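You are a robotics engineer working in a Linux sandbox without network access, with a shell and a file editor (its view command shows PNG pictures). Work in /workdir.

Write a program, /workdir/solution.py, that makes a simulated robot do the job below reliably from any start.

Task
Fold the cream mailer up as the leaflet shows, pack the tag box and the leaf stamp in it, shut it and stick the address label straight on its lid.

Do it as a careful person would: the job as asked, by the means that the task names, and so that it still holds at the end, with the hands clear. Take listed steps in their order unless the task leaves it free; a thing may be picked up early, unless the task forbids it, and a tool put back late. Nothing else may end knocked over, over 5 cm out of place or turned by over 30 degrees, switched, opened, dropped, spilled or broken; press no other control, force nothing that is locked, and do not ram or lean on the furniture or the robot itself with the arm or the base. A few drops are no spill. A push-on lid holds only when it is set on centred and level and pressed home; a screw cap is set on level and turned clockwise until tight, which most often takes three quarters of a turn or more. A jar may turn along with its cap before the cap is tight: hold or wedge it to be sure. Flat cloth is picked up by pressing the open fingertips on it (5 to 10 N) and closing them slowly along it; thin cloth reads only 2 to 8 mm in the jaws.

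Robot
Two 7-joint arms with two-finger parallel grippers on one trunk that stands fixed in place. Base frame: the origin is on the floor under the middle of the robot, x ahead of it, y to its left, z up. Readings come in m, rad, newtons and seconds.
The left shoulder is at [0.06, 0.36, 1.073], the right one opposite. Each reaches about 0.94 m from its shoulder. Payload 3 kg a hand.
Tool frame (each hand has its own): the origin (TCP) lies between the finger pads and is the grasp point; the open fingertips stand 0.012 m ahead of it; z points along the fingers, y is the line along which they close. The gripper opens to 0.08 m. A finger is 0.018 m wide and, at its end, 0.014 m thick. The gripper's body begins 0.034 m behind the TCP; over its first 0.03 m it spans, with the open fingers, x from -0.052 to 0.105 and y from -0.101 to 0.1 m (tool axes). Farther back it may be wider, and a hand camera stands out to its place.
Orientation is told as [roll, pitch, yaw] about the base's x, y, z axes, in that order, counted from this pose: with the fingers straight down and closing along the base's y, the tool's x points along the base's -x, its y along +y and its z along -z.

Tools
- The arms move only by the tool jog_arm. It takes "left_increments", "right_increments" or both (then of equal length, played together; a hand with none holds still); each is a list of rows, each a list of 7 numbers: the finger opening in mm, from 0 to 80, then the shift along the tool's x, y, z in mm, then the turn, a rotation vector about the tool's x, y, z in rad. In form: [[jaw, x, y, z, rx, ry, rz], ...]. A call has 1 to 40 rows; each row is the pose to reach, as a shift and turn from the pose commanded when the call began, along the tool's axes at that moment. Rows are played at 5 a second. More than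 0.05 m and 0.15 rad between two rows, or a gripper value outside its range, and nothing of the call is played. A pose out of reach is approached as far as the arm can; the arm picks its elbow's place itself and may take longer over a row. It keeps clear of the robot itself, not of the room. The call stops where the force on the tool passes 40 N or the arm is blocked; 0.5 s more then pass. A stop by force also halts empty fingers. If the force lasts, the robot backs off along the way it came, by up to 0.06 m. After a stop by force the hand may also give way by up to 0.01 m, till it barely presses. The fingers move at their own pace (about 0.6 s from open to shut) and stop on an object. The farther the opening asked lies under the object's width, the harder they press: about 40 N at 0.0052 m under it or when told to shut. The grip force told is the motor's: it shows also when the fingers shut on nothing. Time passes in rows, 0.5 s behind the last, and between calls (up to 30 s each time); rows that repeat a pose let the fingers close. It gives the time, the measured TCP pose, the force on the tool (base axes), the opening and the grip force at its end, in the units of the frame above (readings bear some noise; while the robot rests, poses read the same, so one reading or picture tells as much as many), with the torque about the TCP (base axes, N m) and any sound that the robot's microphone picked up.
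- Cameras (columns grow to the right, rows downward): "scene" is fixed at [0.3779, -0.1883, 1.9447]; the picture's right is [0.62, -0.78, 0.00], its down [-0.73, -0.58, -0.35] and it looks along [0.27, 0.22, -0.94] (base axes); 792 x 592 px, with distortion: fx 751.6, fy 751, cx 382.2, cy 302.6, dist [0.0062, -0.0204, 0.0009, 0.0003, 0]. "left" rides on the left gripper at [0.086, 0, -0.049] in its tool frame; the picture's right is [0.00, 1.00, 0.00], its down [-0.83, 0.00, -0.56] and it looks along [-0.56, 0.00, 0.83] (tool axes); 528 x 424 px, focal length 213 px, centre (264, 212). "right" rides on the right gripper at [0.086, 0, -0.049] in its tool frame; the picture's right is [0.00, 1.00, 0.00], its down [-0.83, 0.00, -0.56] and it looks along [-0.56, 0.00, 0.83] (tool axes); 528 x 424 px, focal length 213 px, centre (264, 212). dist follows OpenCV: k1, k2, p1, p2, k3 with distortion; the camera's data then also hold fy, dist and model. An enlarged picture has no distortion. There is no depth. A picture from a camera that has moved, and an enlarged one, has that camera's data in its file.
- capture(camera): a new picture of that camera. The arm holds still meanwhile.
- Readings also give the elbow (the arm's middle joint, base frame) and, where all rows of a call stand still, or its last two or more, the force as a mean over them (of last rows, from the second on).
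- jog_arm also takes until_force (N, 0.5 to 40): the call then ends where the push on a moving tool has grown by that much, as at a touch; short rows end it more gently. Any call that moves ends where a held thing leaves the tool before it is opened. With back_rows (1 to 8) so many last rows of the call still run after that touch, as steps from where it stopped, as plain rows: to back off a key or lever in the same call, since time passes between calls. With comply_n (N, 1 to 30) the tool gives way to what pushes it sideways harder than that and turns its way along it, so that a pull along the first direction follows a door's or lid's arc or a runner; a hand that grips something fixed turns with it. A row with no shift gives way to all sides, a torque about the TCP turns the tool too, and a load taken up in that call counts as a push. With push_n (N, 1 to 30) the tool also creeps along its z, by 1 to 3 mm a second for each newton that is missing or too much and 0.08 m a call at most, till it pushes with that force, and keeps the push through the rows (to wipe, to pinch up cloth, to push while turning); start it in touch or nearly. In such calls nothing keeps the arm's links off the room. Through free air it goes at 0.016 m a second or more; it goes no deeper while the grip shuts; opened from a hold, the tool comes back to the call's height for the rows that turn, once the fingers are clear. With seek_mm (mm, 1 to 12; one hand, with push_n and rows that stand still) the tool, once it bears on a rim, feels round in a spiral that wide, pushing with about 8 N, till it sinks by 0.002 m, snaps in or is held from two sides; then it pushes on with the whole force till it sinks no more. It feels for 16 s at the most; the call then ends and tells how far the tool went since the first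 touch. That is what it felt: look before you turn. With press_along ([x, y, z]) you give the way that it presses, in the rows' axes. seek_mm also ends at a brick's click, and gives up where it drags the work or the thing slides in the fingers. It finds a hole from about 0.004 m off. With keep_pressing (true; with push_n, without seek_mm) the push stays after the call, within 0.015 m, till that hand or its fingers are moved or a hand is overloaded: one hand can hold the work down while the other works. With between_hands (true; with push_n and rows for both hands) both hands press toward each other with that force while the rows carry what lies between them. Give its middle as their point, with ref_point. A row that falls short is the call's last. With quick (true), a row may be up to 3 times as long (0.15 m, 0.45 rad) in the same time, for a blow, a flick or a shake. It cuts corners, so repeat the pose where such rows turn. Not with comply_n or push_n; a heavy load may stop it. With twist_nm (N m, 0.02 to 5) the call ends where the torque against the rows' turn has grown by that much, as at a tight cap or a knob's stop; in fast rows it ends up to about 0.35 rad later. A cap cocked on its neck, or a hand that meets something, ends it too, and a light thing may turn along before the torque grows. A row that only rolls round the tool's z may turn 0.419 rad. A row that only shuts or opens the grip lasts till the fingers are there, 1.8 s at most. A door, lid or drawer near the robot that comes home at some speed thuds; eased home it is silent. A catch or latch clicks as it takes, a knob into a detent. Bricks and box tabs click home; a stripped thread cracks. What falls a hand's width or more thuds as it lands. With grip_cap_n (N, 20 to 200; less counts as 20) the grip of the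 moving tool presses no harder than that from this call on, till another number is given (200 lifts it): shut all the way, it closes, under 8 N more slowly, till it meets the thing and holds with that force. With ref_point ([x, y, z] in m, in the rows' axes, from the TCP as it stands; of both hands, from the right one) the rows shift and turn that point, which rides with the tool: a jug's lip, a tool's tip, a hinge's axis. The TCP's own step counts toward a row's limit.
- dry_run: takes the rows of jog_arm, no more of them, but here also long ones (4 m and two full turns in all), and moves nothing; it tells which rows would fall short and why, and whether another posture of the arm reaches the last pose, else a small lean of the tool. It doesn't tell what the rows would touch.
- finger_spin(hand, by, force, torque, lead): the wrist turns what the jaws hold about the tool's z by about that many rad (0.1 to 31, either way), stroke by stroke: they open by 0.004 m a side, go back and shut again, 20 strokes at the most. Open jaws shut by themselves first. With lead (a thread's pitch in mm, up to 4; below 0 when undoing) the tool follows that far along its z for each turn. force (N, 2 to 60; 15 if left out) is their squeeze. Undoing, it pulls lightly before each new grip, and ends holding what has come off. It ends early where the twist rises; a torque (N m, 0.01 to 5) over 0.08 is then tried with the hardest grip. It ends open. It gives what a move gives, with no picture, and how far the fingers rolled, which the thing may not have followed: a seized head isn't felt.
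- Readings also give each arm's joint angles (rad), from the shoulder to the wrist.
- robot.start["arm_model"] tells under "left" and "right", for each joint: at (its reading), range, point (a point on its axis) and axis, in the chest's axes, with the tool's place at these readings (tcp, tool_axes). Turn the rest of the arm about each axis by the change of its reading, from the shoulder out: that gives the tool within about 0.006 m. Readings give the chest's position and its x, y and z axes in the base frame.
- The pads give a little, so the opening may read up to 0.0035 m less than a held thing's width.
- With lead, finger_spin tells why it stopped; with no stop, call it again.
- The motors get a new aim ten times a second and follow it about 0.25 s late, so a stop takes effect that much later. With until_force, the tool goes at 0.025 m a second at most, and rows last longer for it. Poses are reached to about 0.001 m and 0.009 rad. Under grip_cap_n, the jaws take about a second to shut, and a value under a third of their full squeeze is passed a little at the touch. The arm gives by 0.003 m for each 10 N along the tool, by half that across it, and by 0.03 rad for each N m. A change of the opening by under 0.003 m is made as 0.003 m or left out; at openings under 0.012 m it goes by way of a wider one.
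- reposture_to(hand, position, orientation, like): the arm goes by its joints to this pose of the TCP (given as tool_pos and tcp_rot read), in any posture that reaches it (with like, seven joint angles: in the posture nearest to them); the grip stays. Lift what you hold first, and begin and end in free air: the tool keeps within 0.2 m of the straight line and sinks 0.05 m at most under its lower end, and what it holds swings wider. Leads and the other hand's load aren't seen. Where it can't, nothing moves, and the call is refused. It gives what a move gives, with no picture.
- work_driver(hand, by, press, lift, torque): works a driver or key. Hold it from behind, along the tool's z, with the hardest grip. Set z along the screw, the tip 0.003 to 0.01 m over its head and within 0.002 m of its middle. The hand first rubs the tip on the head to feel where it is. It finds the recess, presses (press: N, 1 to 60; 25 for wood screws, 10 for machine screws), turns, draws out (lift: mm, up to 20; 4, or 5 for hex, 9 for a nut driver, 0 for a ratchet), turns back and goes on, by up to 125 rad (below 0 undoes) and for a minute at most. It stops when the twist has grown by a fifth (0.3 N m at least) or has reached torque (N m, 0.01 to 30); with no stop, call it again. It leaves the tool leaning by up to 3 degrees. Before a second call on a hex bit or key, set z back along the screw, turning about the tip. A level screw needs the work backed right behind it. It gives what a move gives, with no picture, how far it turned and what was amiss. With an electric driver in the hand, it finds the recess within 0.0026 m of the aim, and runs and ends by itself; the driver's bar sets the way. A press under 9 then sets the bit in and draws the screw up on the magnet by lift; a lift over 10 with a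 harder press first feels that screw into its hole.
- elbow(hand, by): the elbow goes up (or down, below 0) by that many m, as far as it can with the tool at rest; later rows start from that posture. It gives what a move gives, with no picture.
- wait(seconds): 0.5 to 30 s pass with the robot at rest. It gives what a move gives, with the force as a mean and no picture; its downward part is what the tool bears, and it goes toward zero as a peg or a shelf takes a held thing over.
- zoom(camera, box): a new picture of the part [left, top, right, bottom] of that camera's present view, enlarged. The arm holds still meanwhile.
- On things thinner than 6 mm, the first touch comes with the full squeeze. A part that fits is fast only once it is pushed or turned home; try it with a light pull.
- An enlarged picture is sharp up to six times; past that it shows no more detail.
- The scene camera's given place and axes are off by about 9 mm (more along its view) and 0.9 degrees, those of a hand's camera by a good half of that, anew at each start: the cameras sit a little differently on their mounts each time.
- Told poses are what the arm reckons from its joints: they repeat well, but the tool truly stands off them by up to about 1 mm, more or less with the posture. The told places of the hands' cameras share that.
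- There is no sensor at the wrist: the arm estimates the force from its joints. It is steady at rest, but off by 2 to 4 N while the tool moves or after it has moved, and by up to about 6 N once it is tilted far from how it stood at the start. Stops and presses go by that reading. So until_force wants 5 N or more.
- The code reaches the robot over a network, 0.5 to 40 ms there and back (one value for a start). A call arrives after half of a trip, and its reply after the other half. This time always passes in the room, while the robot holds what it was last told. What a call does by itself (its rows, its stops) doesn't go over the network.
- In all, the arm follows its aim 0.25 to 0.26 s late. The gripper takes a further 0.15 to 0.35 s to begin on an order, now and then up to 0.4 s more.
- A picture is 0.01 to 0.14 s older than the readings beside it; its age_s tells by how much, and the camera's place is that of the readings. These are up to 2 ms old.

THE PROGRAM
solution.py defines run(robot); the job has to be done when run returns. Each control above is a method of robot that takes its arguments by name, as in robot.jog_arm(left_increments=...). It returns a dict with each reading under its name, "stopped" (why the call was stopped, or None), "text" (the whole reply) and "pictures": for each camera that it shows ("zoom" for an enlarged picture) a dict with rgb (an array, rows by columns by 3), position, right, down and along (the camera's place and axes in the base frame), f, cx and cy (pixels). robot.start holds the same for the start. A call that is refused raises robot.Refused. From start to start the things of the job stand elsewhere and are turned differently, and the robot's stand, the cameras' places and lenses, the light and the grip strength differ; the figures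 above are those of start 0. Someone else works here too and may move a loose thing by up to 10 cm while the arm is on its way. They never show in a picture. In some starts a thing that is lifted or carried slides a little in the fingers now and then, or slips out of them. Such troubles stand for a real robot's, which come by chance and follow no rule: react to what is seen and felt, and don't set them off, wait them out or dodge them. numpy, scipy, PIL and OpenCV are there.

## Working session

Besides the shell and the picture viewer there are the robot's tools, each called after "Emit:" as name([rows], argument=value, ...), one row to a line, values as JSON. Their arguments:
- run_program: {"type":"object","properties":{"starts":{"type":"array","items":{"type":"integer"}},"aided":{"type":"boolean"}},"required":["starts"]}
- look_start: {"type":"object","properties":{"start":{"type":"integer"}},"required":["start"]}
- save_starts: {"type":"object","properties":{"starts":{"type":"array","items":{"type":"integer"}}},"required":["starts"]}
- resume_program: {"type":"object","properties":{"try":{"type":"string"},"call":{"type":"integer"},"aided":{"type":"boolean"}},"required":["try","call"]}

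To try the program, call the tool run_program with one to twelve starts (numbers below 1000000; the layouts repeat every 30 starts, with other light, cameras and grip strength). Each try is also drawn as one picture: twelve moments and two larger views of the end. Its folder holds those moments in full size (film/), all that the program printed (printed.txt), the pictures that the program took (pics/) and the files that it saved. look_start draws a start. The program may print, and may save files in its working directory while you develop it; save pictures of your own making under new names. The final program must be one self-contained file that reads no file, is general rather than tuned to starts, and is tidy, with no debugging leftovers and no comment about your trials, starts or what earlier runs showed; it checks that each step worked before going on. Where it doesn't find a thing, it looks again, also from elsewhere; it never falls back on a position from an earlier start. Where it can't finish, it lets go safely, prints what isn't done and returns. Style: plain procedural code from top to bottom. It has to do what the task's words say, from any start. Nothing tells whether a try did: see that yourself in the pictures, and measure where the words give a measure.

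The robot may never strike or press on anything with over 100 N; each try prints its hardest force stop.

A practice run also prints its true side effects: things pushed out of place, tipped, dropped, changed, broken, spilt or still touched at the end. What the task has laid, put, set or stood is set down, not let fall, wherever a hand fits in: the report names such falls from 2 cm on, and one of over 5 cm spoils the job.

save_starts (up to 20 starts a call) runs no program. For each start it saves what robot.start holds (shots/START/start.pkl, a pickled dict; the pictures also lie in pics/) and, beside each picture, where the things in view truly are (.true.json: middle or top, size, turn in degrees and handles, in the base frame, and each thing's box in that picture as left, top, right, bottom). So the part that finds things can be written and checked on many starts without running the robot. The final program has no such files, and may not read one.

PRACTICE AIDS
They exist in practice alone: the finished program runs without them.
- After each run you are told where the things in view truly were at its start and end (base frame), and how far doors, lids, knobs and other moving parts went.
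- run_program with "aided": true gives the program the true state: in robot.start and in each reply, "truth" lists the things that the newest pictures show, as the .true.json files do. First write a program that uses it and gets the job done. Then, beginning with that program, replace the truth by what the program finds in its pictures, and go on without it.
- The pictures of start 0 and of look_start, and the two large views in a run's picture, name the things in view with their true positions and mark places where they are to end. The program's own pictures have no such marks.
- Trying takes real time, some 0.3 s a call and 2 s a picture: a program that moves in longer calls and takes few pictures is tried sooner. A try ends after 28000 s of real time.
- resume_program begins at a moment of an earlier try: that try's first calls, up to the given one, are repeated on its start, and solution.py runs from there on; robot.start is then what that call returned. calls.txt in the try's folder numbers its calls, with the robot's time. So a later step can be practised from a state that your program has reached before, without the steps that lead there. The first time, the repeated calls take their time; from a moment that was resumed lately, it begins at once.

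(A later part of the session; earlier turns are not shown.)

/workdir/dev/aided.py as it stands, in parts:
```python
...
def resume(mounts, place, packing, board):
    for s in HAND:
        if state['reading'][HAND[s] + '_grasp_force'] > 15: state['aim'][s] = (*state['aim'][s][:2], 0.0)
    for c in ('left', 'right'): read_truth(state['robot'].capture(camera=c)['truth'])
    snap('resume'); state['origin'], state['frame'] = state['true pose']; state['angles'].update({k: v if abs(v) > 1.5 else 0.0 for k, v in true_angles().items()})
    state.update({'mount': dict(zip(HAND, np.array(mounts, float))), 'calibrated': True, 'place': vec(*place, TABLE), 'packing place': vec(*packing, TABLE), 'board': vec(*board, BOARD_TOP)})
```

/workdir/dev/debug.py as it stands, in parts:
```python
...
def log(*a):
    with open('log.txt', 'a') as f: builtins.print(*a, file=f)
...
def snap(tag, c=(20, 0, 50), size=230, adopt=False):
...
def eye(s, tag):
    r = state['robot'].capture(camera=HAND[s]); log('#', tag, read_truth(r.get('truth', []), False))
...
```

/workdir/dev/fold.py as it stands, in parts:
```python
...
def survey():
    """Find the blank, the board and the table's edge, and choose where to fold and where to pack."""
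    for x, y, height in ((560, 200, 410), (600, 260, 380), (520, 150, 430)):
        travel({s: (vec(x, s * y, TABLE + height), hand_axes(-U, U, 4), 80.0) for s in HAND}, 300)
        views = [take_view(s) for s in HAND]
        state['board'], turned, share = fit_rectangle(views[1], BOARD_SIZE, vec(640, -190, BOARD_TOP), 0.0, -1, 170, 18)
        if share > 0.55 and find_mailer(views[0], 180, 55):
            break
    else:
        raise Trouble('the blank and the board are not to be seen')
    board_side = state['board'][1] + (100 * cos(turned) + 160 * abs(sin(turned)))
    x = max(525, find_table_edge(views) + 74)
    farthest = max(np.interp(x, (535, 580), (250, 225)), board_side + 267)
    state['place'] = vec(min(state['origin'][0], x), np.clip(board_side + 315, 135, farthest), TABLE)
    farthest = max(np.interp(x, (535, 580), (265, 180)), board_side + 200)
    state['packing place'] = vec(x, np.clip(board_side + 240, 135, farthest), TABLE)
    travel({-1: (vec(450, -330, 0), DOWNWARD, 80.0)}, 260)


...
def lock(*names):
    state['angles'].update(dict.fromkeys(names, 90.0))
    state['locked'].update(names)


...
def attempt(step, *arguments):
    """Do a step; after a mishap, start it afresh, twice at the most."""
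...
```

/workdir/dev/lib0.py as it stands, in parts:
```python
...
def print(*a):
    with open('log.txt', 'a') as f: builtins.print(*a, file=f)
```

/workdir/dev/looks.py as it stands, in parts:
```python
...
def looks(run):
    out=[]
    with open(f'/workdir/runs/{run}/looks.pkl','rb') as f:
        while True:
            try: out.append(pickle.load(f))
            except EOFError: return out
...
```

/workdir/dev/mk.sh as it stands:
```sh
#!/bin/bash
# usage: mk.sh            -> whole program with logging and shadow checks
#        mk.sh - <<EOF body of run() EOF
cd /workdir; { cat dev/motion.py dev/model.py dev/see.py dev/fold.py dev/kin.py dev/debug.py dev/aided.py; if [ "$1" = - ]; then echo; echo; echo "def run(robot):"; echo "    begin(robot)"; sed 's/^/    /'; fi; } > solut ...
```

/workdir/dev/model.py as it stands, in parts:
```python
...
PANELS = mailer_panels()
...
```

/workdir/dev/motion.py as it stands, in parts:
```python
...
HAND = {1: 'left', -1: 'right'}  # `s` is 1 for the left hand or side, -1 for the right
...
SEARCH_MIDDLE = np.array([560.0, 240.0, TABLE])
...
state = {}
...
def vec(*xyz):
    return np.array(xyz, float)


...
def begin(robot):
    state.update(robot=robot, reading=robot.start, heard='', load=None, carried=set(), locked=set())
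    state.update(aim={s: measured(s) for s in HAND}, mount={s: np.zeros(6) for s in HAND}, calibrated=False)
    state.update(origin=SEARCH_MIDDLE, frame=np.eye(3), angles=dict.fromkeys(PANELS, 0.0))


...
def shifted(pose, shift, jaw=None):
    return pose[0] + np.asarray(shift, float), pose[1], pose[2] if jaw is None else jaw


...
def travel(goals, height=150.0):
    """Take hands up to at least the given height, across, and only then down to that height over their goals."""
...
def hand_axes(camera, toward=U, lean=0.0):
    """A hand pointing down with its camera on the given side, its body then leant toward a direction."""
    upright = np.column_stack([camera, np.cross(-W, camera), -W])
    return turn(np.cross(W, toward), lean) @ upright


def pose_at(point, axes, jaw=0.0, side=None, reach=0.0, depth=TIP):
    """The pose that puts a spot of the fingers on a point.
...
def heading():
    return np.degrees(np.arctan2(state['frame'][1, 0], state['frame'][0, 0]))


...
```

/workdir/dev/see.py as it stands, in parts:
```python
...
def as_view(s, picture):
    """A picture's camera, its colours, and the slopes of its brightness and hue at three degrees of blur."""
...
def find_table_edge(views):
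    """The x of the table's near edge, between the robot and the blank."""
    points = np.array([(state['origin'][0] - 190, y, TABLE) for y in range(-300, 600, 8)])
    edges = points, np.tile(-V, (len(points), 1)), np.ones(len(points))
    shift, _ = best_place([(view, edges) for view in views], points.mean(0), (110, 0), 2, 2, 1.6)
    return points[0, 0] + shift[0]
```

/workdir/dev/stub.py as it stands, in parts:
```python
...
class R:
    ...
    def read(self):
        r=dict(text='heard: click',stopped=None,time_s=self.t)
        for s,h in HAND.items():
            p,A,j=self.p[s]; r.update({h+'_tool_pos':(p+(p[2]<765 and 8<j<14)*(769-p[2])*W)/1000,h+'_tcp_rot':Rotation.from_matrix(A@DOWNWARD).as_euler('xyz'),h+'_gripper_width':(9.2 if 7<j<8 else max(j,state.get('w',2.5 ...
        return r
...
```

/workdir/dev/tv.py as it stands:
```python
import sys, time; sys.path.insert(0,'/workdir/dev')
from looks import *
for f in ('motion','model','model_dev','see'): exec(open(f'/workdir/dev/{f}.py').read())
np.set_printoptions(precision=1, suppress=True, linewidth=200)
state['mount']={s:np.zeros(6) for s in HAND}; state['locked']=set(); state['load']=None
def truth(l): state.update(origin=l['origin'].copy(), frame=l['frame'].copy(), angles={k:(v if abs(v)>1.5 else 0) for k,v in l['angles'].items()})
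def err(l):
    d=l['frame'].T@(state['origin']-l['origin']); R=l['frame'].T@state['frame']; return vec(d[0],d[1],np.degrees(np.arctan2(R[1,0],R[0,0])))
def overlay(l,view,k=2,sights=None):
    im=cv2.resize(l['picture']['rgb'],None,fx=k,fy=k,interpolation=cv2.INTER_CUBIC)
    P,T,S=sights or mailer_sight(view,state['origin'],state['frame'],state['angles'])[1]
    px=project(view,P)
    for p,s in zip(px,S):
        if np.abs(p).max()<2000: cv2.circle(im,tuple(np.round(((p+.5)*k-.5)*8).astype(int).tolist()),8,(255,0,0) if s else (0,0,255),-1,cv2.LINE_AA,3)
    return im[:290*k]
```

View /workdir/runs/067_start359/film.png

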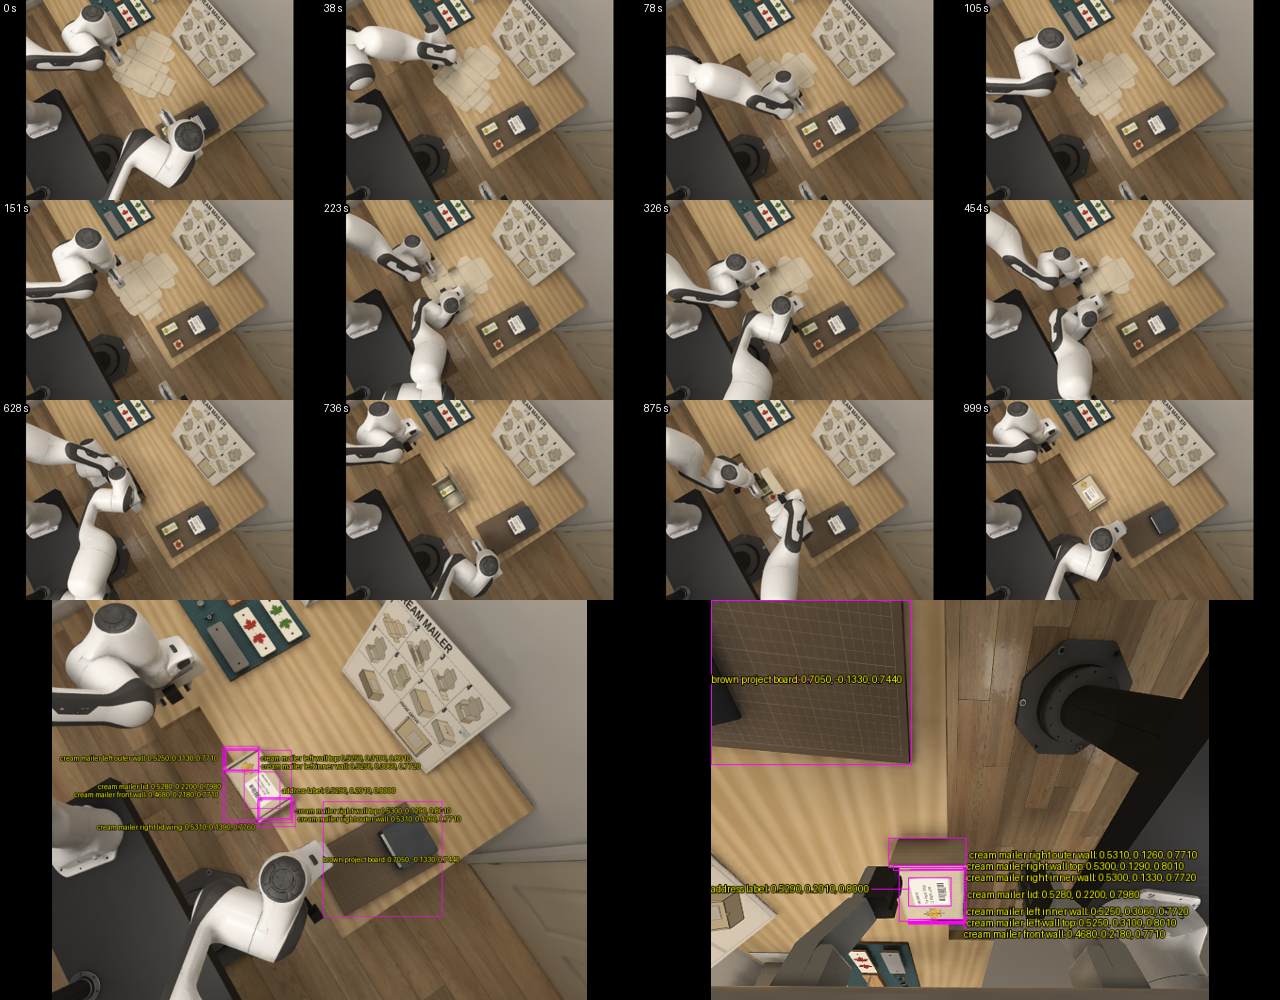

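```bash
cd /workdir && cat dev/looks.py; cat > v/edge.py <<'E'
exec(open('dev/tv.py').read())
import glob, copy
for run in sorted(glob.glob('runs/05[67]_*')+glob.glob('runs/06[37]_*')):
    try: L=looks(run.split('/')[1])
    except Exception as e: print(run,e); continue
    S=[l for l in L if l['kind']=='<listcomp>' or l['kind']=='survey']
    out=[]
    for a,b in zip(S[0::2],S[1::2]):
        state.update(copy.deepcopy(a['belief'])); state['origin']=a['origin'].copy()
        views=[as_view(l['s'],l['picture']) for l in (a,b)]
        out.append((round(a['origin'][0]),round(find_table_edge(views)),[round(find_table_edge([v])) for v in views]))
    print(run,int(run.split('start')[1])%30,out,flush=True)
E
python3 v/edge.py
```

```text
import pickle, numpy as np, cv2
def looks(run):
    out=[]
    with open(f'/workdir/runs/{run}/looks.pkl','rb') as f:
        while True:
            try: out.append(pickle.load(f))
            except EOFError: return out
def sheet(imgs, cols, width, path='/workdir/v/a.png', tags=None):
    ims=[cv2.resize(i,(width,int(i.shape[0]*width/i.shape[1])),interpolation=cv2.INTER_AREA if i.shape[1]>width else cv2.INTER_CUBIC).copy() for i in imgs]
    h=max(i.shape[0] for i in ims); S=np.zeros((h*((len(ims)+cols-1)//cols),width*cols,3),np.uint8)
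    for k,i in enumerate(ims):
        if i.ndim==2: i=np.dstack([i]*3)
        if tags: cv2.putText(i,str(tags[k]),(3,14),0,.45,(0,0,0),3); cv2.putText(i,str(tags[k]),(3,14),0,.45,(255,255,0),1)
        S[k//cols*h:k//cols*h+i.shape[0],k%cols*width:(k%cols+1)*width]=i
    cv2.imwrite(path,S[...,::-1])
runs/056_start0 0 [(639, 507, [505, 511])]
runs/056_start33 3 [(480, 344, [180, 344])]
runs/056_start43 13 [(559, 397, [399, 395])]
runs/056_start46 16 [(573, 457, [459, 455])]
runs/056_start47 17 [(658, 504, [502, 504])]
runs/056_start56 26 [(454, 154, [154, 154])]
runs/056_start59 29 [(652, 498, [498, 492])]
runs/056_start61 1 [(600, 452, [450, 456])]
runs/057_start102 12 [(486, 352, [360, 186])]
runs/057_start103 13 [(559, 405, [407, 399])]
runs/057_start106 16 [(573, 455, [451, 459])]
runs/057_start107 17 [(658, 500, [502, 496])]
runs/057_start115 25 [(505, 397, [401, 395])]
runs/057_start116 26 [(454, 154, [354, 154])]
runs/057_start117 27 [(481, 181, [181, 181])]
runs/057_start119 29 [(652, 500, [498, 504])]
runs/057_start90 0 [(639, 503, [503, 503])]
runs/057_start93 3 [(480, 180, [180, 358])]
runs/057_start97 7 [(600, 504, [502, 508])]
runs/057_start99 9 [(507, 207, [207, 207])]
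runs/063_start121 1 [(600, 456, [456, 456]), (535, 451, [449, 453])]
runs/063_start124 4 [(596, 458, [458, 458]), (521, 409, [409, 441])]
runs/063_start125 5 [(521, 395, [407, 393]), (512, 394, [388, 390])]
runs/063_start126 6 [(583, 395, [405, 397]), (528, 400, [402, 398])]
runs/063_start128 8 [(572, 446, [446, 456]), (521, 401, [221, 401])]
runs/063_start130 10 [(611, 449, [451, 447]), (530, 450, [408, 412])]
runs/063_start131 11 [(541, 397, [409, 397]), (520, 402, [402, 400])]
runs/063_start136 16 [(574, 460, [460, 444]), (533, 451, [451, 451])]
runs/063_start138 18 [(547, 397, [395, 399]), (537, 401, [401, 403])]
runs/063_start143 23 [(526, 360, [226, 362]), (522, 350, [222, 350])]
runs/063_start144 24 [(622, 496, [496, 508]), (577, 493, [435, 495])]
runs/063_start149 29 [(652, 504, [502, 504]), (573, 429, [431, 427])]
runs/067_start321 21 [(585, 453, [453, 451]), (519, 351, [351, 399])]
runs/067_start322 22 [(516, 394, [398, 406]), (523, 401, [401, 403])]
runs/067_start329 29 [(652, 510, [510, 492]), (583, 501, [501, 499])]
runs/067_start343 13 [(559, 411, [407, 413]), (517, 403, [403, 403])]
runs/067_start359 29 [(652, 502, [494, 504]), (573, 431, [433, 493])]
runs/067_start389 29 [(652, 500, [500, 502]), (585, 501, [503, 501])]
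```

```bash
cd /workdir && sed -n 225,275p runs/066_start329/calls.txt | cut -c1-260; cat runs/066_start329/printed.txt; grep -n "== raise the back" -A40 runs/067_start329/log.txt | cut -c1-220
```

```text
225 445.8 s jog_arm
226 446.7 s jog_arm
227 448.2 s jog_arm
228 449.9 s jog_arm
229 451.0 s jog_arm
230 452.3 s jog_arm
231 452.3 s capture
232 456.8 s jog_arm
233 457.7 s jog_arm
234 459.2 s jog_arm
235 460.7 s jog_arm
236 463.8 s jog_arm
237 467.4 s wait
238 468.7 s jog_arm
239 471.1 s jog_arm
240 472.5 s jog_arm
241 476.8 s jog_arm
242 480.3 s wait
243 481.6 s jog_arm
244 482.5 s jog_arm
245 484.6 s jog_arm
246 486.4 s jog_arm
247 488.1 s jog_arm
248 489.4 s jog_arm
249 491.5 s jog_arm
250 492.6 s jog_arm
251 493.3 s jog_arm
252 494.9 s jog_arm
253 496.2 s jog_arm
254 496.9 s jog_arm
255 497.9 s jog_arm
256 498.7 s elbow
257 498.8 s capture
258 500.4 s jog_arm
259 502.3 s jog_arm
260 503.2 s jog_arm
261 504.5 s jog_arm
262 505.9 s jog_arm
263 506.6 s jog_arm
264 508.0 s jog_arm
265 510.3 s jog_arm
266 511.0 s jog_arm
267 512.2 s jog_arm
268 512.2 s capture
269 515.5 s jog_arm
270 516.4 s jog_arm
271 516.4 s capture
272 519.9 s jog_arm
273 520.9 s jog_arm
274 521.7 s jog_arm
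275 523.2 s jog_arm
Starting a step afresh: the inner wall is not in the fingers.
Stopped: the front wall is not in the fingers. Not done: raise the back wall and lock the left side; lock the right side; pack the tag box; pack the leaf stamp; fold the tuck flap; fold the left wing; fold the right wing; shut the lid; stick the label on; check the box
230:== raise the back wall and lock the left side
231-  t442 L[-20 150 200] j70.6
232-  t444 R[-59 -86 119] j41.8
233-  t445 R[-59 -61  53] j41.8
234-  t446 R[-59 -61  52] j2.8
235-look#37 l share 0.94 back=0 err[-1.8  0.3 -0.4] true 0
236-  t451 L[124  90 131] j34.6
237-  t452 L[124  90 129] j34.6
238-  t453 L[92 90 42] j34.6
239-  t454 L[93 90 42] j2.6
240-  t458 L[42 91 52] j2.6
241-# hold d[ 0.8 -0.3] dyaw 0.4 z1 tilt 1 B=56 F=91 Lbe=90 Lfe=92 Li=40 Rbe=91 Rfe=93
242-  t462 L[42 89 52] j33.6
243-  t465 L[76 89 51] j33.6
244-  t466 L[76 90 51] j2.6
245-  t469 L[19 90 36] j2.6
246-# hold d[1.8 0.7] dyaw 0.4 z1 tilt 0 B=88 F=90 Lbe=90 Lfe=92 Li=40 Rbe=91 Rfe=93
247-  t474 R[-57 -62  52] j27.8
248-  t476 R[-57 -89 106] j27.8
249-  t478 R[  30 -206  196] j63.8
250-  t480 R[ 61 -85 158] j63.8
251-  t481 R[ 61 -86 158] j2.8
252-  t482 R[ 62 -86 158] e[ 0.6  0.  10.9] F[-1  0 18] j2.8
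253-  t484 L[18 90 35] j33.6 (rF[ 2  1 17])
254-  t485 L[-5 90 96] j33.6 (rF[ 3  0 18])
255-  t486 R[ 62 -86 158] e[ 3.3 -0.3 10.6] F[ 5  1 17] j2.8
256-  t487 L[-30 150 160] j69.6 (rF[ 5  0 17])
257-look#38 l share 0.86  err[-1.7 -0.1 -0.7] 
258-  t490 L[ -6 179  47] j69.6 (rF[ 4  1 17])
259-  t492 L[ -6 179  46] j2.6 (rF[ 4  1 18])
260-  t495 L[ -6  89 113] F[ 1  2 -4] j2.6 (rF[ 3 -2 17])
261-# hold d[0.7 1.1] dyaw 0.7 z2 tilt 1 F=86 Lbe=90 Lfe=91 Li=17 Lo=86 Lt=-2 Rbe=91 lid=6
262-  t501 L[ -6  89 114] j60.4 (rF[ 4  1 18])
263-  t502 L[ -6 134 147] j70.4 (rF[ 4  0 18])
264-  t504 L[ -6 227  94] j70.4 (rF[ 4  0 19])
265-  t507 L[-6 86 75] j70.3 (rF[ 4  2 18])
266-  t509 L[-6 78 48] j35.0 (rF[ 3  2 18])
267-  t511 L[-5 88 40] e[ 1.2 -2.9  2.7] F[ 1 -6  5] j16.0 (rF[ 2  2 18])
268-  t512 L[-5 88 35] e[ 1.  -2.3  2.9] F[ 2 -4  4] j15.4 (rF[ 3  3 18])
269-  t514 L[-6 91 33] j10.2 (rF[ 2  2 18])
270-  t515 L[-6 90 33] j10.3 stopped in row 1 (left hand): the held thing left the tool; the commanded pose is now the measured one
```

```bash
cd /workdir && sed -n 335,385p runs/066_start321/calls.txt | cut -c1-100 | tr '\n' ';'; echo; cat runs/066_start321/printed.txt; grep -n "mounts" runs/067_start329/log.txt runs/067_start321/log.txt; grep -n "== pack the leaf" -A32 runs/067_start321/log.txt | cut -c1-160; ls runs/066_start321/pics | tail -30 | tr '\n' ' '
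```

```text
335 636.8 s jog_arm;336 639.4 s jog_arm;337 641.2 s jog_arm;338 642.7 s jog_arm;339 645.5 s jog_arm;340 645.5 s capture;341 648.0 s jog_arm;342 649.1 s jog_arm;343 650.4 s jog_arm;344 651.6 s jog_arm;345 652.9 s jog_arm;346 652.9 s capture;347 657.3 s jog_arm;348 658.1 s jog_arm;349 658.1 s capture;350 659.6 s jog_arm;351 660.9 s jog_arm;352 660.9 s capture;353 663.8 s jog_arm;354 666.3 s jog_arm;355 668.4 s jog_arm;356 669.9 s jog_arm;357 672.4 s jog_arm;358 672.4 s capture;359 674.9 s jog_arm;360 675.6 s jog_arm;361 677.0 s jog_arm;362 677.1 s capture;363 681.3 s jog_arm;364 682.0 s jog_arm;365 682.0 s capture;366 683.5 s jog_arm;367 684.2 s jog_arm;368 684.2 s capture;369 686.2 s jog_arm;370 686.9 s jog_arm;371 686.9 s capture;372 688.5 s jog_arm;373 689.6 s jog_arm;374 689.6 s capture;375 692.7 s jog_arm;376 693.8 s jog_arm;377 695.1 s jog_arm;378 696.9 s jog_arm;379 697.6 s reposture_to;380 697.6 s capture;381 701.0 s jog_arm;382 701.0 s capture;383 704.1 s jog_arm;384 705.4 s jog_arm;385 707.1 s jog_arm;
Starting a step afresh: the mailer is not where it was.
Stopped: the mailer is not where it was. Not done: pack the leaf stamp; fold the tuck flap; fold the left wing; fold the right wing; shut the lid; stick the label on; check the box
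runs/067_start329/log.txt:66:mounts {1: array([-0.6, -6.5, -0.9,  0.3, -0.2, -0.2]), -1: array([-1.5,  4.6,  9. ,  0.1, -0.4, -0.2])} share 0.99 [-1.5  0.9  0.7]
runs/067_start321/log.txt:37:mounts {1: array([ 3.7, -1.1,  3. , -0. ,  0.1, -0.1]), -1: array([ 3.2, -1.1, -5.3, -0.4, -0.6, -0.1])} share 0.97 [ 0.3 -0.8  0.2]
347:== pack the leaf stamp
348-  t641 R[ 145 -356  255] j80.0
349-  t642 R[ 145 -356  249] j80.0
350-  t643 R[  86 -403  255] j80.0
351-  t645 R[  86 -403  149] j80.0
352-thing#44 leaf stamp [ 545.6 -269.2  767. ] 2.5 share 0.99 [ 0.6 -1.2  9. ] -88.0
353-  t648 R[  23 -403   80] j71.1
354-  t650 R[  24 -403   30] j71.1
355-  t652 R[  24 -403   30] j44.1
356-  t654 R[ -13 -403  115] j44.1
357-  t657 R[-15 -30 162] j44.1
358-look#45 r share 0.91  err[ 0.8 -0.7  0.1] 
359-  t659 R[  0 -30  47] j44.1
360-  t660 R[  0 -30  32] j44.1
361-  t662 R[  0 -30  32] j51.3
362-  t663 R[  0 -30 115] j51.3
363-  t664 R[-15 -30 162] j80.0
364-look#46 r share 0.85  err[ 0.8 -0.7  0.1] 
365-== fold the tuck flap
366-  t670 R[ -51 -270  212] j60.0
367-  t672 L[-10 111 262] j80.0
368-look#47 l share 0.91 tuck=2 err[ 1.4  1.1 -0.3] true -0
369-  t675 R[  30 -206  196] j64.1
370-  t676 R[ 60 -86 157] F[-4 -1  1] j64.1
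371-  t678 R[ 60 -86 158] j2.9
372-  t680 R[ 62 -86 158] e[0.8 0.4 7.6] F[-4 -2 15] j2.9
373-  t683 L[ 89  25 265] (rF[-5 -1 17])
374-  t684 L[ 89  25 225] (rF[-4 -1 17])
375-  t687 L[ 25  25 179] e[ 1.2 -0.4  5. ] F[3 0 9] (rF[-5 -1 16]) GAP10
376-# hold d[-5.4 -5.1] dyaw 4.3 z2 tilt 2 B=89 Lt=88 Rbe=90 Rfe=90 Ri=91 Ro=90 Rt=88 Rwg=4 lid=3 tuck=117
377-  t698 L[ 32  25 265] (rF[-3 -1 16]) GAP10
378-  t702 L[-50 270 267] j60.3 (rF[-4 -1 16])
379-  t704 R[ 62 -86 157] e[ 0.7 -0.1  7.3] j39.7
392_right.json 392_right.png 395_right.json 395_right.png 398_right.json 398_right.png 404_right.json 404_right.png 409_right.json 409_right.png 412_right.json 412_right.png 415_right.json 415_right.png 418_right.json 418_right.png 421_right.json 421_right.png 427_right.json 427_right.png 429_right.json 429_right.png 436_left.json 436_left.png 438_left.json 438_left.png 440_left.json 440_left.png 442_left.json 442_left.png 
```

```bash
cd /workdir && python3 - <<'E'
p='dev/fold.py'; t=open(p).read()
t=t.replace("""    x = max(525, find_table_edge(views) + 74)
""","""    state['table edge'] = max(find_table_edge(views), state['table edge'] - 10)
    x = max(525, state['table edge'] + 74)
""")
open(p,'w').write(t)
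p='dev/motion.py'; t=open(p).read()
t=t.replace("""    state.update(origin=SEARCH_MIDDLE, frame=np.eye(3), angles=dict.fromkeys(PANELS, 0.0))
""","""    state.update({'origin': SEARCH_MIDDLE, 'frame': np.eye(3), 'angles': dict.fromkeys(PANELS, 0.0), 'table edge': 0.0})
""")
open(p,'w').write(t)
E
grep -n "slide_tray\|packing" runs/067_start321/log.txt | head; sed -n 330,346p runs/067_start321/log.txt | cut -c1-160
dev/mk.sh - <<'E'
state['arm_log'] = True
if state['reading']['time_s'] < 600:
    resume([[-0.6,-6.5,-0.9,0.3,-0.2,-0.2],[-1.5,4.6,9.0,0.1,-0.4,-0.2]],(584,240),(584,200),(705,-133))
    state['aim'][-1] = shifted(state['aim'][-1], vec(-3.3, 0, -10.6))
    log(state['origin'], heading(), state['reading']['text'])
    travel({1: pose_at(vec(-30, 150, 0), hand_axes(-U), 70)}, 160)
    snap('after')
else:
    resume([[3.7,-1.1,3.0,0,0.1,-0.1],[3.2,-1.1,-5.3,-0.4,-0.6,-0.1]],(525,135),(525,135),(642,-222))
    state['packing place'] = state['place'] = state['origin'].copy()
    log(state['origin'], heading())
    lock('front','back',*[(p,s) for p in ('outer','top','inner','front ear','back ear') for s in HAND])
    state['carried'].add('leaf stamp')
    attempt(pack, 'leaf stamp')
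    snap('after')
E
```

```text
  t613 R[ 214 -358  254] j79.5
  t614 R[ 214 -358  249] j79.5
  t615 R[ 129 -307  255] j79.5
  t616 R[ 128 -307  149] j79.5
thing#40 tag box [ 548.9 -169.3  766. ] -1.8 share 1.00 [ 0.9 -1.3  9. ] -2.0
  t620 R[  24 -304   79] j73.7
  t623 R[  24 -304   28] j73.7
  t625 R[  23 -304   29] j46.4
  t626 R[ -16 -305  115] j46.4
  t629 R[-16  28 162] j46.4
look#41 r share 0.90  err[ 0.9 -1.6 -0.7] 
  t632 R[ 0 28 46] j46.4
  t633 R[ 0 28 32] j46.4
  t634 R[ 0 28 32] j53.4
  t635 R[ -1  27 115] j53.4
  t637 R[-15  28 162] j80.0
look#42 r share 0.89  err[ 1.1 -1.1 -0.5] 
```

Emit:
resume_program(try="066_start329", call=251, aided=true)

```text
start 329: the program ran to its end; ended at 499 s after 10 calls; force stops 2, the hardest at 45 N; side effects: order box lid is still touched; order box right dust is still touched; picture: runs/068_start329/film.png
truly, at the start (base frame, m): cream mailer middle [0.652, 0.299, 0.741], turned -60.0 degrees; tag box middle [0.614, -0.077, 0.757], turned -4.0 degrees; cream mailer inside top [0.656, 0.301, 0.743], turned -60.0 degrees; leaf stamp middle [0.607, -0.176, 0.758], turned -90.0 degrees; address label middle [0.741, -0.136, 0.824], turned -94.0 degrees; label feeder middle [0.791, -0.139, 0.786], turned -94.0 degrees; brown project board middle [0.705, -0.133, 0.744], turned -94.0 degrees; cream mailer left front ear middle [0.519, 0.357, 0.741], turned to -0.0 degrees (shut 90.0, open 0.0); cream mailer front wall middle [0.576, 0.255, 0.741], turned to 0.0 degrees (shut 90.0, open 0.0); cream mailer left outer wall middle [0.591, 0.406, 0.741], turned to -0.0 degrees (shut 90.0, open 0.0); cream mailer left wall top middle [0.575, 0.435, 0.741], turned to 0.0 degrees (shut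 90.0, open 0.0); cream mailer left inner wall middle [0.559, 0.463, 0.741], turned to 0.0 degrees (shut 90.0, open 0.0); cream mailer right inner wall middle [0.746, 0.136, 0.741], turned to 0.0 degrees (shut 90.0, open 0.0); cream mailer right front ear middle [0.635, 0.155, 0.741], turned to -0.0 degrees (shut 90.0, open 0.0); cream mailer right wall top middle [0.73, 0.164, 0.741], turned to 0.0 degrees (shut 90.0, open 0.0); cream mailer left back ear middle [0.67, 0.444, 0.741], turned to 0.0 degrees (shut 90.0, open 0.0)
truly, at the end (base frame, m): cream mailer middle [0.585, 0.247, 0.742], turned -89.0 degrees; cream mailer inside top [0.589, 0.247, 0.743], turned -89.0 degrees; leaf stamp middle [0.607, -0.176, 0.758], turned -90.0 degrees; address label middle [0.741, -0.136, 0.824], turned -94.0 degrees; cream mailer right lid wing middle [0.648, 0.144, 0.859], turned to 0.5 degrees (shut 90.0, open 0.0); cream mailer left lid wing middle [0.645, 0.351, 0.859], turned to 0.2 degrees (shut 90.0, open 0.0); cream mailer lid middle [0.647, 0.248, 0.858], turned to 6.3 degrees (shut 90.0, open 0.0); cream mailer tuck flap middle [0.644, 0.247, 0.941], turned to 0.0 degrees (shut 90.0, open 0.0); cream mailer right back ear middle [0.621, 0.159, 0.772], turned to 91.8 degrees (shut 90.0, open 0.0); cream mailer left front ear middle [0.55, 0.336, 0.771], turned to 90.6 degrees (shut 90.0, open 0.0); cream mailer left back ear middle [0.619, 0.338, 0.772], turned to 89.5 degrees (shut 90.0, open 0.0); cream mailer back wall middle [0.646, 0.248, 0.771], turned to 85.5 degrees (shut 90.0, open 0.0); cream mailer right front ear middle [0.552, 0.158, 0.771], turned to 91.7 degrees (shut 90.0, open 0.0); cream mailer left outer wall middle [0.583, 0.37, 0.742],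 turned to 0.2 degrees (shut 90.0, open 0.0); cream mailer left inner wall middle [0.583, 0.428, 0.762], turned to 40.1 degrees (shut 90.0, open 0.0); cream mailer front wall middle [0.525, 0.246, 0.771], turned to 87.2 degrees (shut 90.0, open 0.0)
truly, parts that move: cream mailer left front ear turns from 90 (shut) to 0 (open) degrees: -0 at the start, -25.7 to 152.3 on the way, 90.6 at the end; cream mailer front wall turns from 90 (shut) to 0 (open) degrees: 0 at the start, -0.8 to 145.5 on the way, 87.2 at the end; cream mailer left outer wall turns from 90 (shut) to 0 (open) degrees: -0 at the start, -0.1 to 0.3 on the way, 0.2 at the end; cream mailer left wall top turns from 90 (shut) to 0 (open) degrees: 0 at the start, 0 to 4.2 on the way, 1.1 at the end; cream mailer left inner wall turns from 90 (shut) to 0 (open) degrees: 0 at the start, 0 to 74.7 on the way, 40.1 at the end; cream mailer right inner wall turns from 90 (shut) to 0 (open) degrees: 0 at the start, 0 to 74.2 on the way, 39.9 at the end; cream mailer right front ear turns from 90 (shut) to 0 (open) degrees: -0 at the start, -25.7 to 155 on the way, 91.7 at the end; cream mailer right wall top turns from 90 (shut) to 0 (open) degrees: 0 at the start, 0 to 5.1 on the way, 0.3 at the end
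```

Emit:
resume_program(try="066_start321", call=361, aided=true)

```text
start 321: the program crashed; ended at 755 s after 79 calls; force stops 2, the hardest at 40 N; side effects: none; picture: runs/069_start321/film.png
truly, at the start (base frame, m): cream mailer middle [0.585, 0.201, 0.741], turned -90.0 degrees; tag box middle [0.548, -0.168, 0.757], turned -2.0 degrees; cream mailer inside top [0.589, 0.201, 0.743], turned -90.0 degrees; leaf stamp middle [0.545, -0.268, 0.758], turned -88.0 degrees; address label middle [0.678, -0.222, 0.824], turned -92.0 degrees; label feeder middle [0.728, -0.224, 0.786], turned -92.0 degrees; brown project board middle [0.642, -0.221, 0.744], turned -92.0 degrees; cream mailer front wall middle [0.497, 0.201, 0.741], turned to 0.0 degrees (shut 90.0, open 0.0); cream mailer left front ear middle [0.498, 0.317, 0.741], turned to -0.0 degrees (shut 90.0, open 0.0); cream mailer left outer wall middle [0.585, 0.324, 0.741], turned to -0.0 degrees (shut 90.0, open 0.0); cream mailer right front ear middle [0.498, 0.085, 0.741], turned to -0.0 degrees (shut 90.0, open 0.0); cream mailer left wall top middle [0.585, 0.357, 0.741], turned to 0.0 degrees (shut 90.0, open 0.0); cream mailer left inner wall middle [0.585, 0.389, 0.741], turned to 0.0 degrees (shut 90.0, open 0.0); cream mailer right outer wall middle [0.586, 0.078, 0.741], turned to -0.0 degrees (shut 90.0, open 0.0); cream mailer back wall middle [0.674, 0.201, 0.741], turned to -0.0 degrees (shut 90.0, open 0.0); cream mailer left back ear middle [0.672, 0.317, 0.741], turned to 0.0 degrees (shut 90.0, open 0.0)
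truly, at the end (base frame, m): cream mailer middle [0.524, 0.135, 0.741], turned -90.0 degrees; tag box middle [0.524, 0.162, 0.751], turned 0.0 degrees; cream mailer inside top [0.528, 0.135, 0.743], turned -90.0 degrees; leaf stamp middle [0.51, 0.003, 0.749], turned -91.0 degrees; address label middle [0.678, -0.222, 0.824], turned -92.0 degrees; cream mailer left lid wing middle [0.584, 0.239, 0.859], turned to 0.1 degrees (shut 90.0, open 0.0); label feeder middle [0.728, -0.224, 0.786], turned -92.0 degrees; cream mailer left wall top middle [0.524, 0.225, 0.801], turned to 88.2 degrees (shut 90.0, open 0.0); cream mailer left outer wall middle [0.524, 0.229, 0.771], turned to 89.5 degrees (shut 90.0, open 0.0); brown project board middle [0.642, -0.221, 0.744], turned -92.0 degrees; felt pad middle [0.626, 0.563, 0.764], turned -89.0 degrees; cream mailer tuck flap middle [0.583, 0.135, 0.941], turned to 0.0 degrees (shut 90.0, open 0.0); cream mailer lid middle [0.583, 0.135, 0.858], turned to 0.6 degrees (shut 90.0, open 0.0); cream mailer front wall middle [0.465, 0.135, 0.771], turned to 90.3 degrees (shut 90.0, open 0.0); cream mailer back wall middle [0.583, 0.135, 0.771], turned to 89.4 degrees (shut 90.0, open 0.0); red leaf blotter middle [0.725, 0.563, 0.764], turned -90.0 degrees
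truly, parts that move: cream mailer front wall turns from 90 (shut) to 0 (open) degrees: 0 at the start, -0.8 to 146.7 on the way, 90.3 at the end; cream mailer left front ear turns from 90 (shut) to 0 (open) degrees: -0 at the start, -27.9 to 150.2 on the way, 89.5 at the end; cream mailer left outer wall turns from 90 (shut) to 0 (open) degrees: -0 at the start, -0.1 to 90.5 on the way, 89.5 at the end; cream mailer right front ear turns from 90 (shut) to 0 (open) degrees: -0 at the start, -27.9 to 152.3 on the way, 89.5 at the end; cream mailer left wall top turns from 90 (shut) to 0 (open) degrees: 0 at the start, -2.5 to 90 on the way, 88.2 at the end; cream mailer left inner wall turns from 90 (shut) to 0 (open) degrees: 0 at the start, 0 to 126.7 on the way, 91.1 at the end; cream mailer right outer wall turns from 90 (shut) to 0 (open) degrees: -0 at the start, -0.1 to 90.5 on the way, 89.5 at the end; cream mailer back wall turns from 90 (shut) to 0 (open) degrees: -0 at the start, -0 to 89.4 on the way, 89.4 at the end
Starting a step afresh: the leaf stamp is not to be seen.
Starting a step afresh: the leaf stamp is not to be seen.
Traceback (most recent call last):
  File "solution.py", line 1598, in run
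    attempt(pack, 'leaf stamp')
    ~~~~~~~^^^^^^^^^^^^^^^^^^^^
  File "solution.py", line 1353, in attempt
    return step(*arguments)
  File "solution.py", line 1154, in pack
    grasp = pick_up(name)
  File "solution.py", line 1122, in pick_up
    top, turned, _ = find_thing(name, make_room)
                     ~~~~~~~~~~^^^^^^^^^^^^^^^^^
  File "solution.py", line 1561, in find_thing
    top, turned, view = _find_thing(name, *a); x = state['true'].get({'label': 'address label'}.get(name, name))
                        ~~~~~~~~~~~^^^^^^^^^^
  File "solution.py", line 631, in find_thing
    raise Trouble(f'the {name} is not to be seen')
<run_path>.Trouble: the leaf stamp is not to be seen
```

```bash
cd /workdir; cat runs/068_start329/log.txt | cut -c1-330; echo; head -40 runs/069_start321/log.txt | cut -c1-200; ls runs/069_start321/pics | grep png | head -40 | tr '\n' ' '
```

```text
# resume d[27.  7.] dyaw 1.0 z1 tilt 0 B=88 F=87 Lbe=90 Lfe=91 Li=40 Rbe=92 lid=4
[587. 247. 740.] 1.0 time_s: 493.3
left_tool_pos: [0.5803, 0.3362, 0.8362]
left_tcp_rot: [0.002, -0.4, 0.005]
left_ft_force: [0.2, 0.7, -1.5]
left_torque: [-0.03, -0.15, -0.08]
left_gripper_width: 0.0336
left_grasp_force: 0.1
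left_joint angles: [0.529, 0.538, -0.702, 2.185, -1.857, -0.358, 1.925]
left_elbow: [0.2731, 0.2971, 1.3119]
right_tool_pos: [0.6473, 0.1601, 0.8976]
right_tcp_rot: [-0.029, -0.841, 1.599]
right_ft_force: [5.6, 1.9, 16.1]
right_torque: [-0.04, 0.03, 0.49]
right_gripper_width: 0.0028
right_grasp_force: 40.4
right_joint angles: [0.065, 0.972, 0.777, 1.557, 0.347, 0.372, -1.454]
right_elbow: [0.3499, -0.284, 1.202]
right joints allow a turn about the tool's z of: [3.84, -2.967]
chest position: [-0.0004, -0.0001, 1.073]
chest axes: [[1.0, 0.0, 0.0003], [0.0, 1.0, 0.0001], [-0.0003, -0.0001, 1.0]]
stops so far: 1, the hardest at 40 N
  t495 L[ -6  90 158] e[ 23.6 -59.9  -1.7] ea23.8 j69.6 (rF[ 5  2 15]) sw-30/-1.9,-0.6,2.1 sw35/0.3,0.4,-1.5 arms273(3.9,3.9) left hand out of reach, approached as far as the arm can: row 3 (row 3: joint 6, 7 at its end (1 is at the shoulder); short by 0.021 m and 0.14 rad)
  t496 R[ 57 -88 157] e[ 1.6 -0.1 10.4] F[ 4  1 35] j2.8 sw-30/-1.9,-0.6,2.1 sw36/0.3,0.4,-1.5 arms275(3.9,3.9)
  t497 L[ -8  92 158] e[ 21.8 -57.8  -2. ] ea23.3 j69.6 (rF[ 4  1 34]) sw-30/-1.9,-0.6,2.1 sw36/0.3,0.4,-1.5 arms277(3.9,3.9) left hand out of reach, approached as far as the arm can: row 1 (row 1: joint 6, 7 at its end (1 is at the shoulder); short by 0.02 m and 0.14 rad)
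  t498 R[ 58 -87 157] e[ 2.4  0.8 10.2] j2.8 sw-30/-1.9,-0.6,2.1 sw36/0.3,0.3,-1.5 arms276(3.9,3.9) stopped in row 3 (right hand): force 45 N
  t499 L[ -8  92 158] j69.6 sw-30/-1.9,-0.6,2.1 sw36/0.3,0.3,-1.5 arms277(3.9,3.9) left hand out of reach, approached as far as the arm can: row 1
# after d[-2.  0.] dyaw 0.0 z1 tilt 0 B=86 F=87 Lbe=90 Lfe=91 Li=40 Rbe=92 Rfe=92 lid=6

# resume d[ -36. -105.] dyaw 0.0 z0 tilt 0 B=89 F=90 Lt=88 Rbe=90 Rfe=90 Ri=91 Ro=90 Rt=88
[524. 135. 740.] 0.0
  t678 R[-15 -30 162] j79.8 sw21/-0.5,0.8,-1.3 sw2/-0.0,0.8,0.8 arms301(3.9,3.5)
look#0 r share 0.89  err[ 0.3 -0.6  0.3] 
  t683 R[ 142 -358  254] j79.8 sw21/-0.5,0.8,-1.3 sw-2/0.1,1.2,0.2 arms659(2.9,1.9)
  t684 R[ 142 -357  255] j79.8 sw21/-0.5,0.8,-1.3 sw-2/0.1,1.2,0.2 arms659(2.9,1.9)
  t684 R[ 143 -357  249] j79.8 sw21/-0.5,0.8,-1.3 sw-2/0.1,1.2,0.2 arms660(2.9,1.9)
  t686 R[ 213 -358  254] j79.8 sw21/-0.5,0.8,-1.3 sw-3/0.1,1.2,0.2 arms665(2.9,1.8)
  t686 R[ 213 -357  248] j79.8 sw21/-0.5,0.8,-1.3 sw-3/0.1,1.1,0.2 arms665(2.9,1.8)
  t689 R[  59 -200  255] j79.8 sw21/-0.5,0.8,-1.3 sw0/0.1,1.2,0.4 arms487(3.5,3.9)
  t690 R[  60 -200  249] j79.8 sw21/-0.5,0.8,-1.3 sw0/0.1,1.2,0.4 arms486(3.6,3.9)
  t692 R[ 161 -457  255] j79.8 sw21/-0.5,0.8,-1.3 sw-3/0.1,1.2,0.0 arms737(2.9,1.7)
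  t693 R[ 162 -457  249] j79.8 sw21/-0.5,0.8,-1.3 sw-3/0.1,1.2,0.0 arms737(2.9,1.7)
!! TROUBLE the leaf stamp is not to be seen
  t694 L[-48 270 262] j60.0 sw26/-0.5,1.0,-1.3 sw-3/0.1,1.2,0.0 arms732(2.9,1.6)
  t696 R[ 170 -457  298] j79.8 sw26/-0.5,1.0,-1.3 sw-3/0.1,1.3,0.0 arms736(2.9,1.6)
  t697 L[-50 270 272] j60.0 sw26/-0.5,1.0,-1.3 sw-3/0.1,1.3,0.0 arms735(2.9,1.6)
  t700 R[ -50 -270  272] j59.7 sw26/-0.5,1.0,-1.3 sw-1/0.0,0.9,-1.1 arms540(2.9,2.9)
  t703 L[-61  29 301] j80.0 sw6/-0.1,1.0,0.5 sw-1/0.0,0.9,-1.1 arms298(3.3,2.9)
  t704 L[-60  30 302] j80.0 sw6/-0.1,1.0,0.5 sw-1/0.0,0.9,-1.1 arms300(3.3,2.9)
find#5 True share 0.86 [523.6 134.6] -0.5 [-0.4 -0.4 -0.5] [524. 135. 740.]
  t709 L[-10 112 262] j80.0 sw10/0.0,0.8,-1.4 sw-1/0.0,0.9,-1.1 arms402(3.9,3.9)
look#6 l share 0.89  err[0.8 0.9 0.1] 
  t712 L[-50 271 212] j60.0 sw14/-0.3,0.7,-1.4 sw-1/0.0,0.9,-1.1 arms544(3.4,3.9)
  t715 R[ 145 -358  256] j79.8 sw14/-0.4,0.7,-1.4 sw-1/0.1,1.2,0.2 arms664(3.6,3.9)
  t716 R[ 145 -357  249] j79.8 sw14/-0.4,0.7,-1.4 sw-1/0.1,1.2,0.2 arms664(2.9,1.9)
  t717 R[ 216 -357  254] j79.8 sw14/-0.3,0.7,-1.4 sw-3/0.1,1.2,0.2 arms670(2.9,1.8)
  t718 R[ 216 -357  249] j79.8 sw14/-0.3,0.7,-1.4 sw-3/0.1,1.1,0.2 arms669(2.9,1.8)
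  t720 R[  62 -200  256] j79.8 sw14/-0.3,0.7,-1.4 sw0/0.1,1.2,0.5 arms488(3.6,3.9)
  t721 R[  62 -200  249] j79.8 sw14/-0.3,0.7,-1.4 sw0/0.1,1.2,0.5 arms488(3.7,3.9)
  t724 R[ 165 -458  255] j79.8 sw14/-0.3,0.7,-1.4 sw-3/0.1,1.2,0.0 arms741(2.9,1.7)
  t724 R[ 165 -457  250] j79.8 sw14/-0.3,0.7,-1.4 sw-3/0.1,1.2,0.0 arms740(2.9,1.7)
!! TROUBLE the leaf stamp is not to be seen
  t726 L[-50 270 262] j60.0 sw19/-0.4,0.9,-1.4 sw-3/0.1,1.2,0.0 arms736(2.9,1.6)
  t727 R[ 174 -457  298] j79.8 sw19/-0.4,0.9,-1.4 sw-3/0.1,1.3,0.0 arms739(2.9,1.6)
  t728 L[-50 270 272] j60.0 sw19/-0.4,0.9,-1.4 sw-3/0.1,1.3,0.0 arms739(2.9,1.6)
  t731 R[ -50 -270  272] j59.7 sw19/-0.4,0.9,-1.4 sw-1/0.0,0.9,-1.1 arms540(2.9,2.9)
  t735 L[-60  30 302] j80.0 sw3/-0.1,1.0,0.5 sw-1/0.0,0.9,-1.1 arms298(3.3,2.9)
find#11 True share 0.85 [523.6 134.5] -0.5 [-0.4 -0.5 -0.5] [524. 135. 740.]
  t740 L[-10 112 262] j80.0 sw7/0.1,0.8,-1.4 sw-1/0.0,0.9,-1.1 arms400(3.9,3.9)
410_scene.png 411_left.png 412_right.png 413_zoom.png 415_right.png 416_zoom.png 420_right.png 421_zoom.png 424_right.png 425_zoom.png 428_right.png 429_zoom.png 432_right.png 433_zoom.png 440_left.png 441_zoom.png 443_left.png 444_zoom.png 449_right.png 450_zoom.png 453_right.png 454_zoom.png 457_right.png 458_zoom.png 461_right.png 462_zoom.png 468_left.png 469_zoom.png 471_left.png 472_zoom.png 476_right.png 477_zoom.png 480_right.png 481_zoom.png 484_right.png 485_zoom.png 489_right.png 490_zoom.png 
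```

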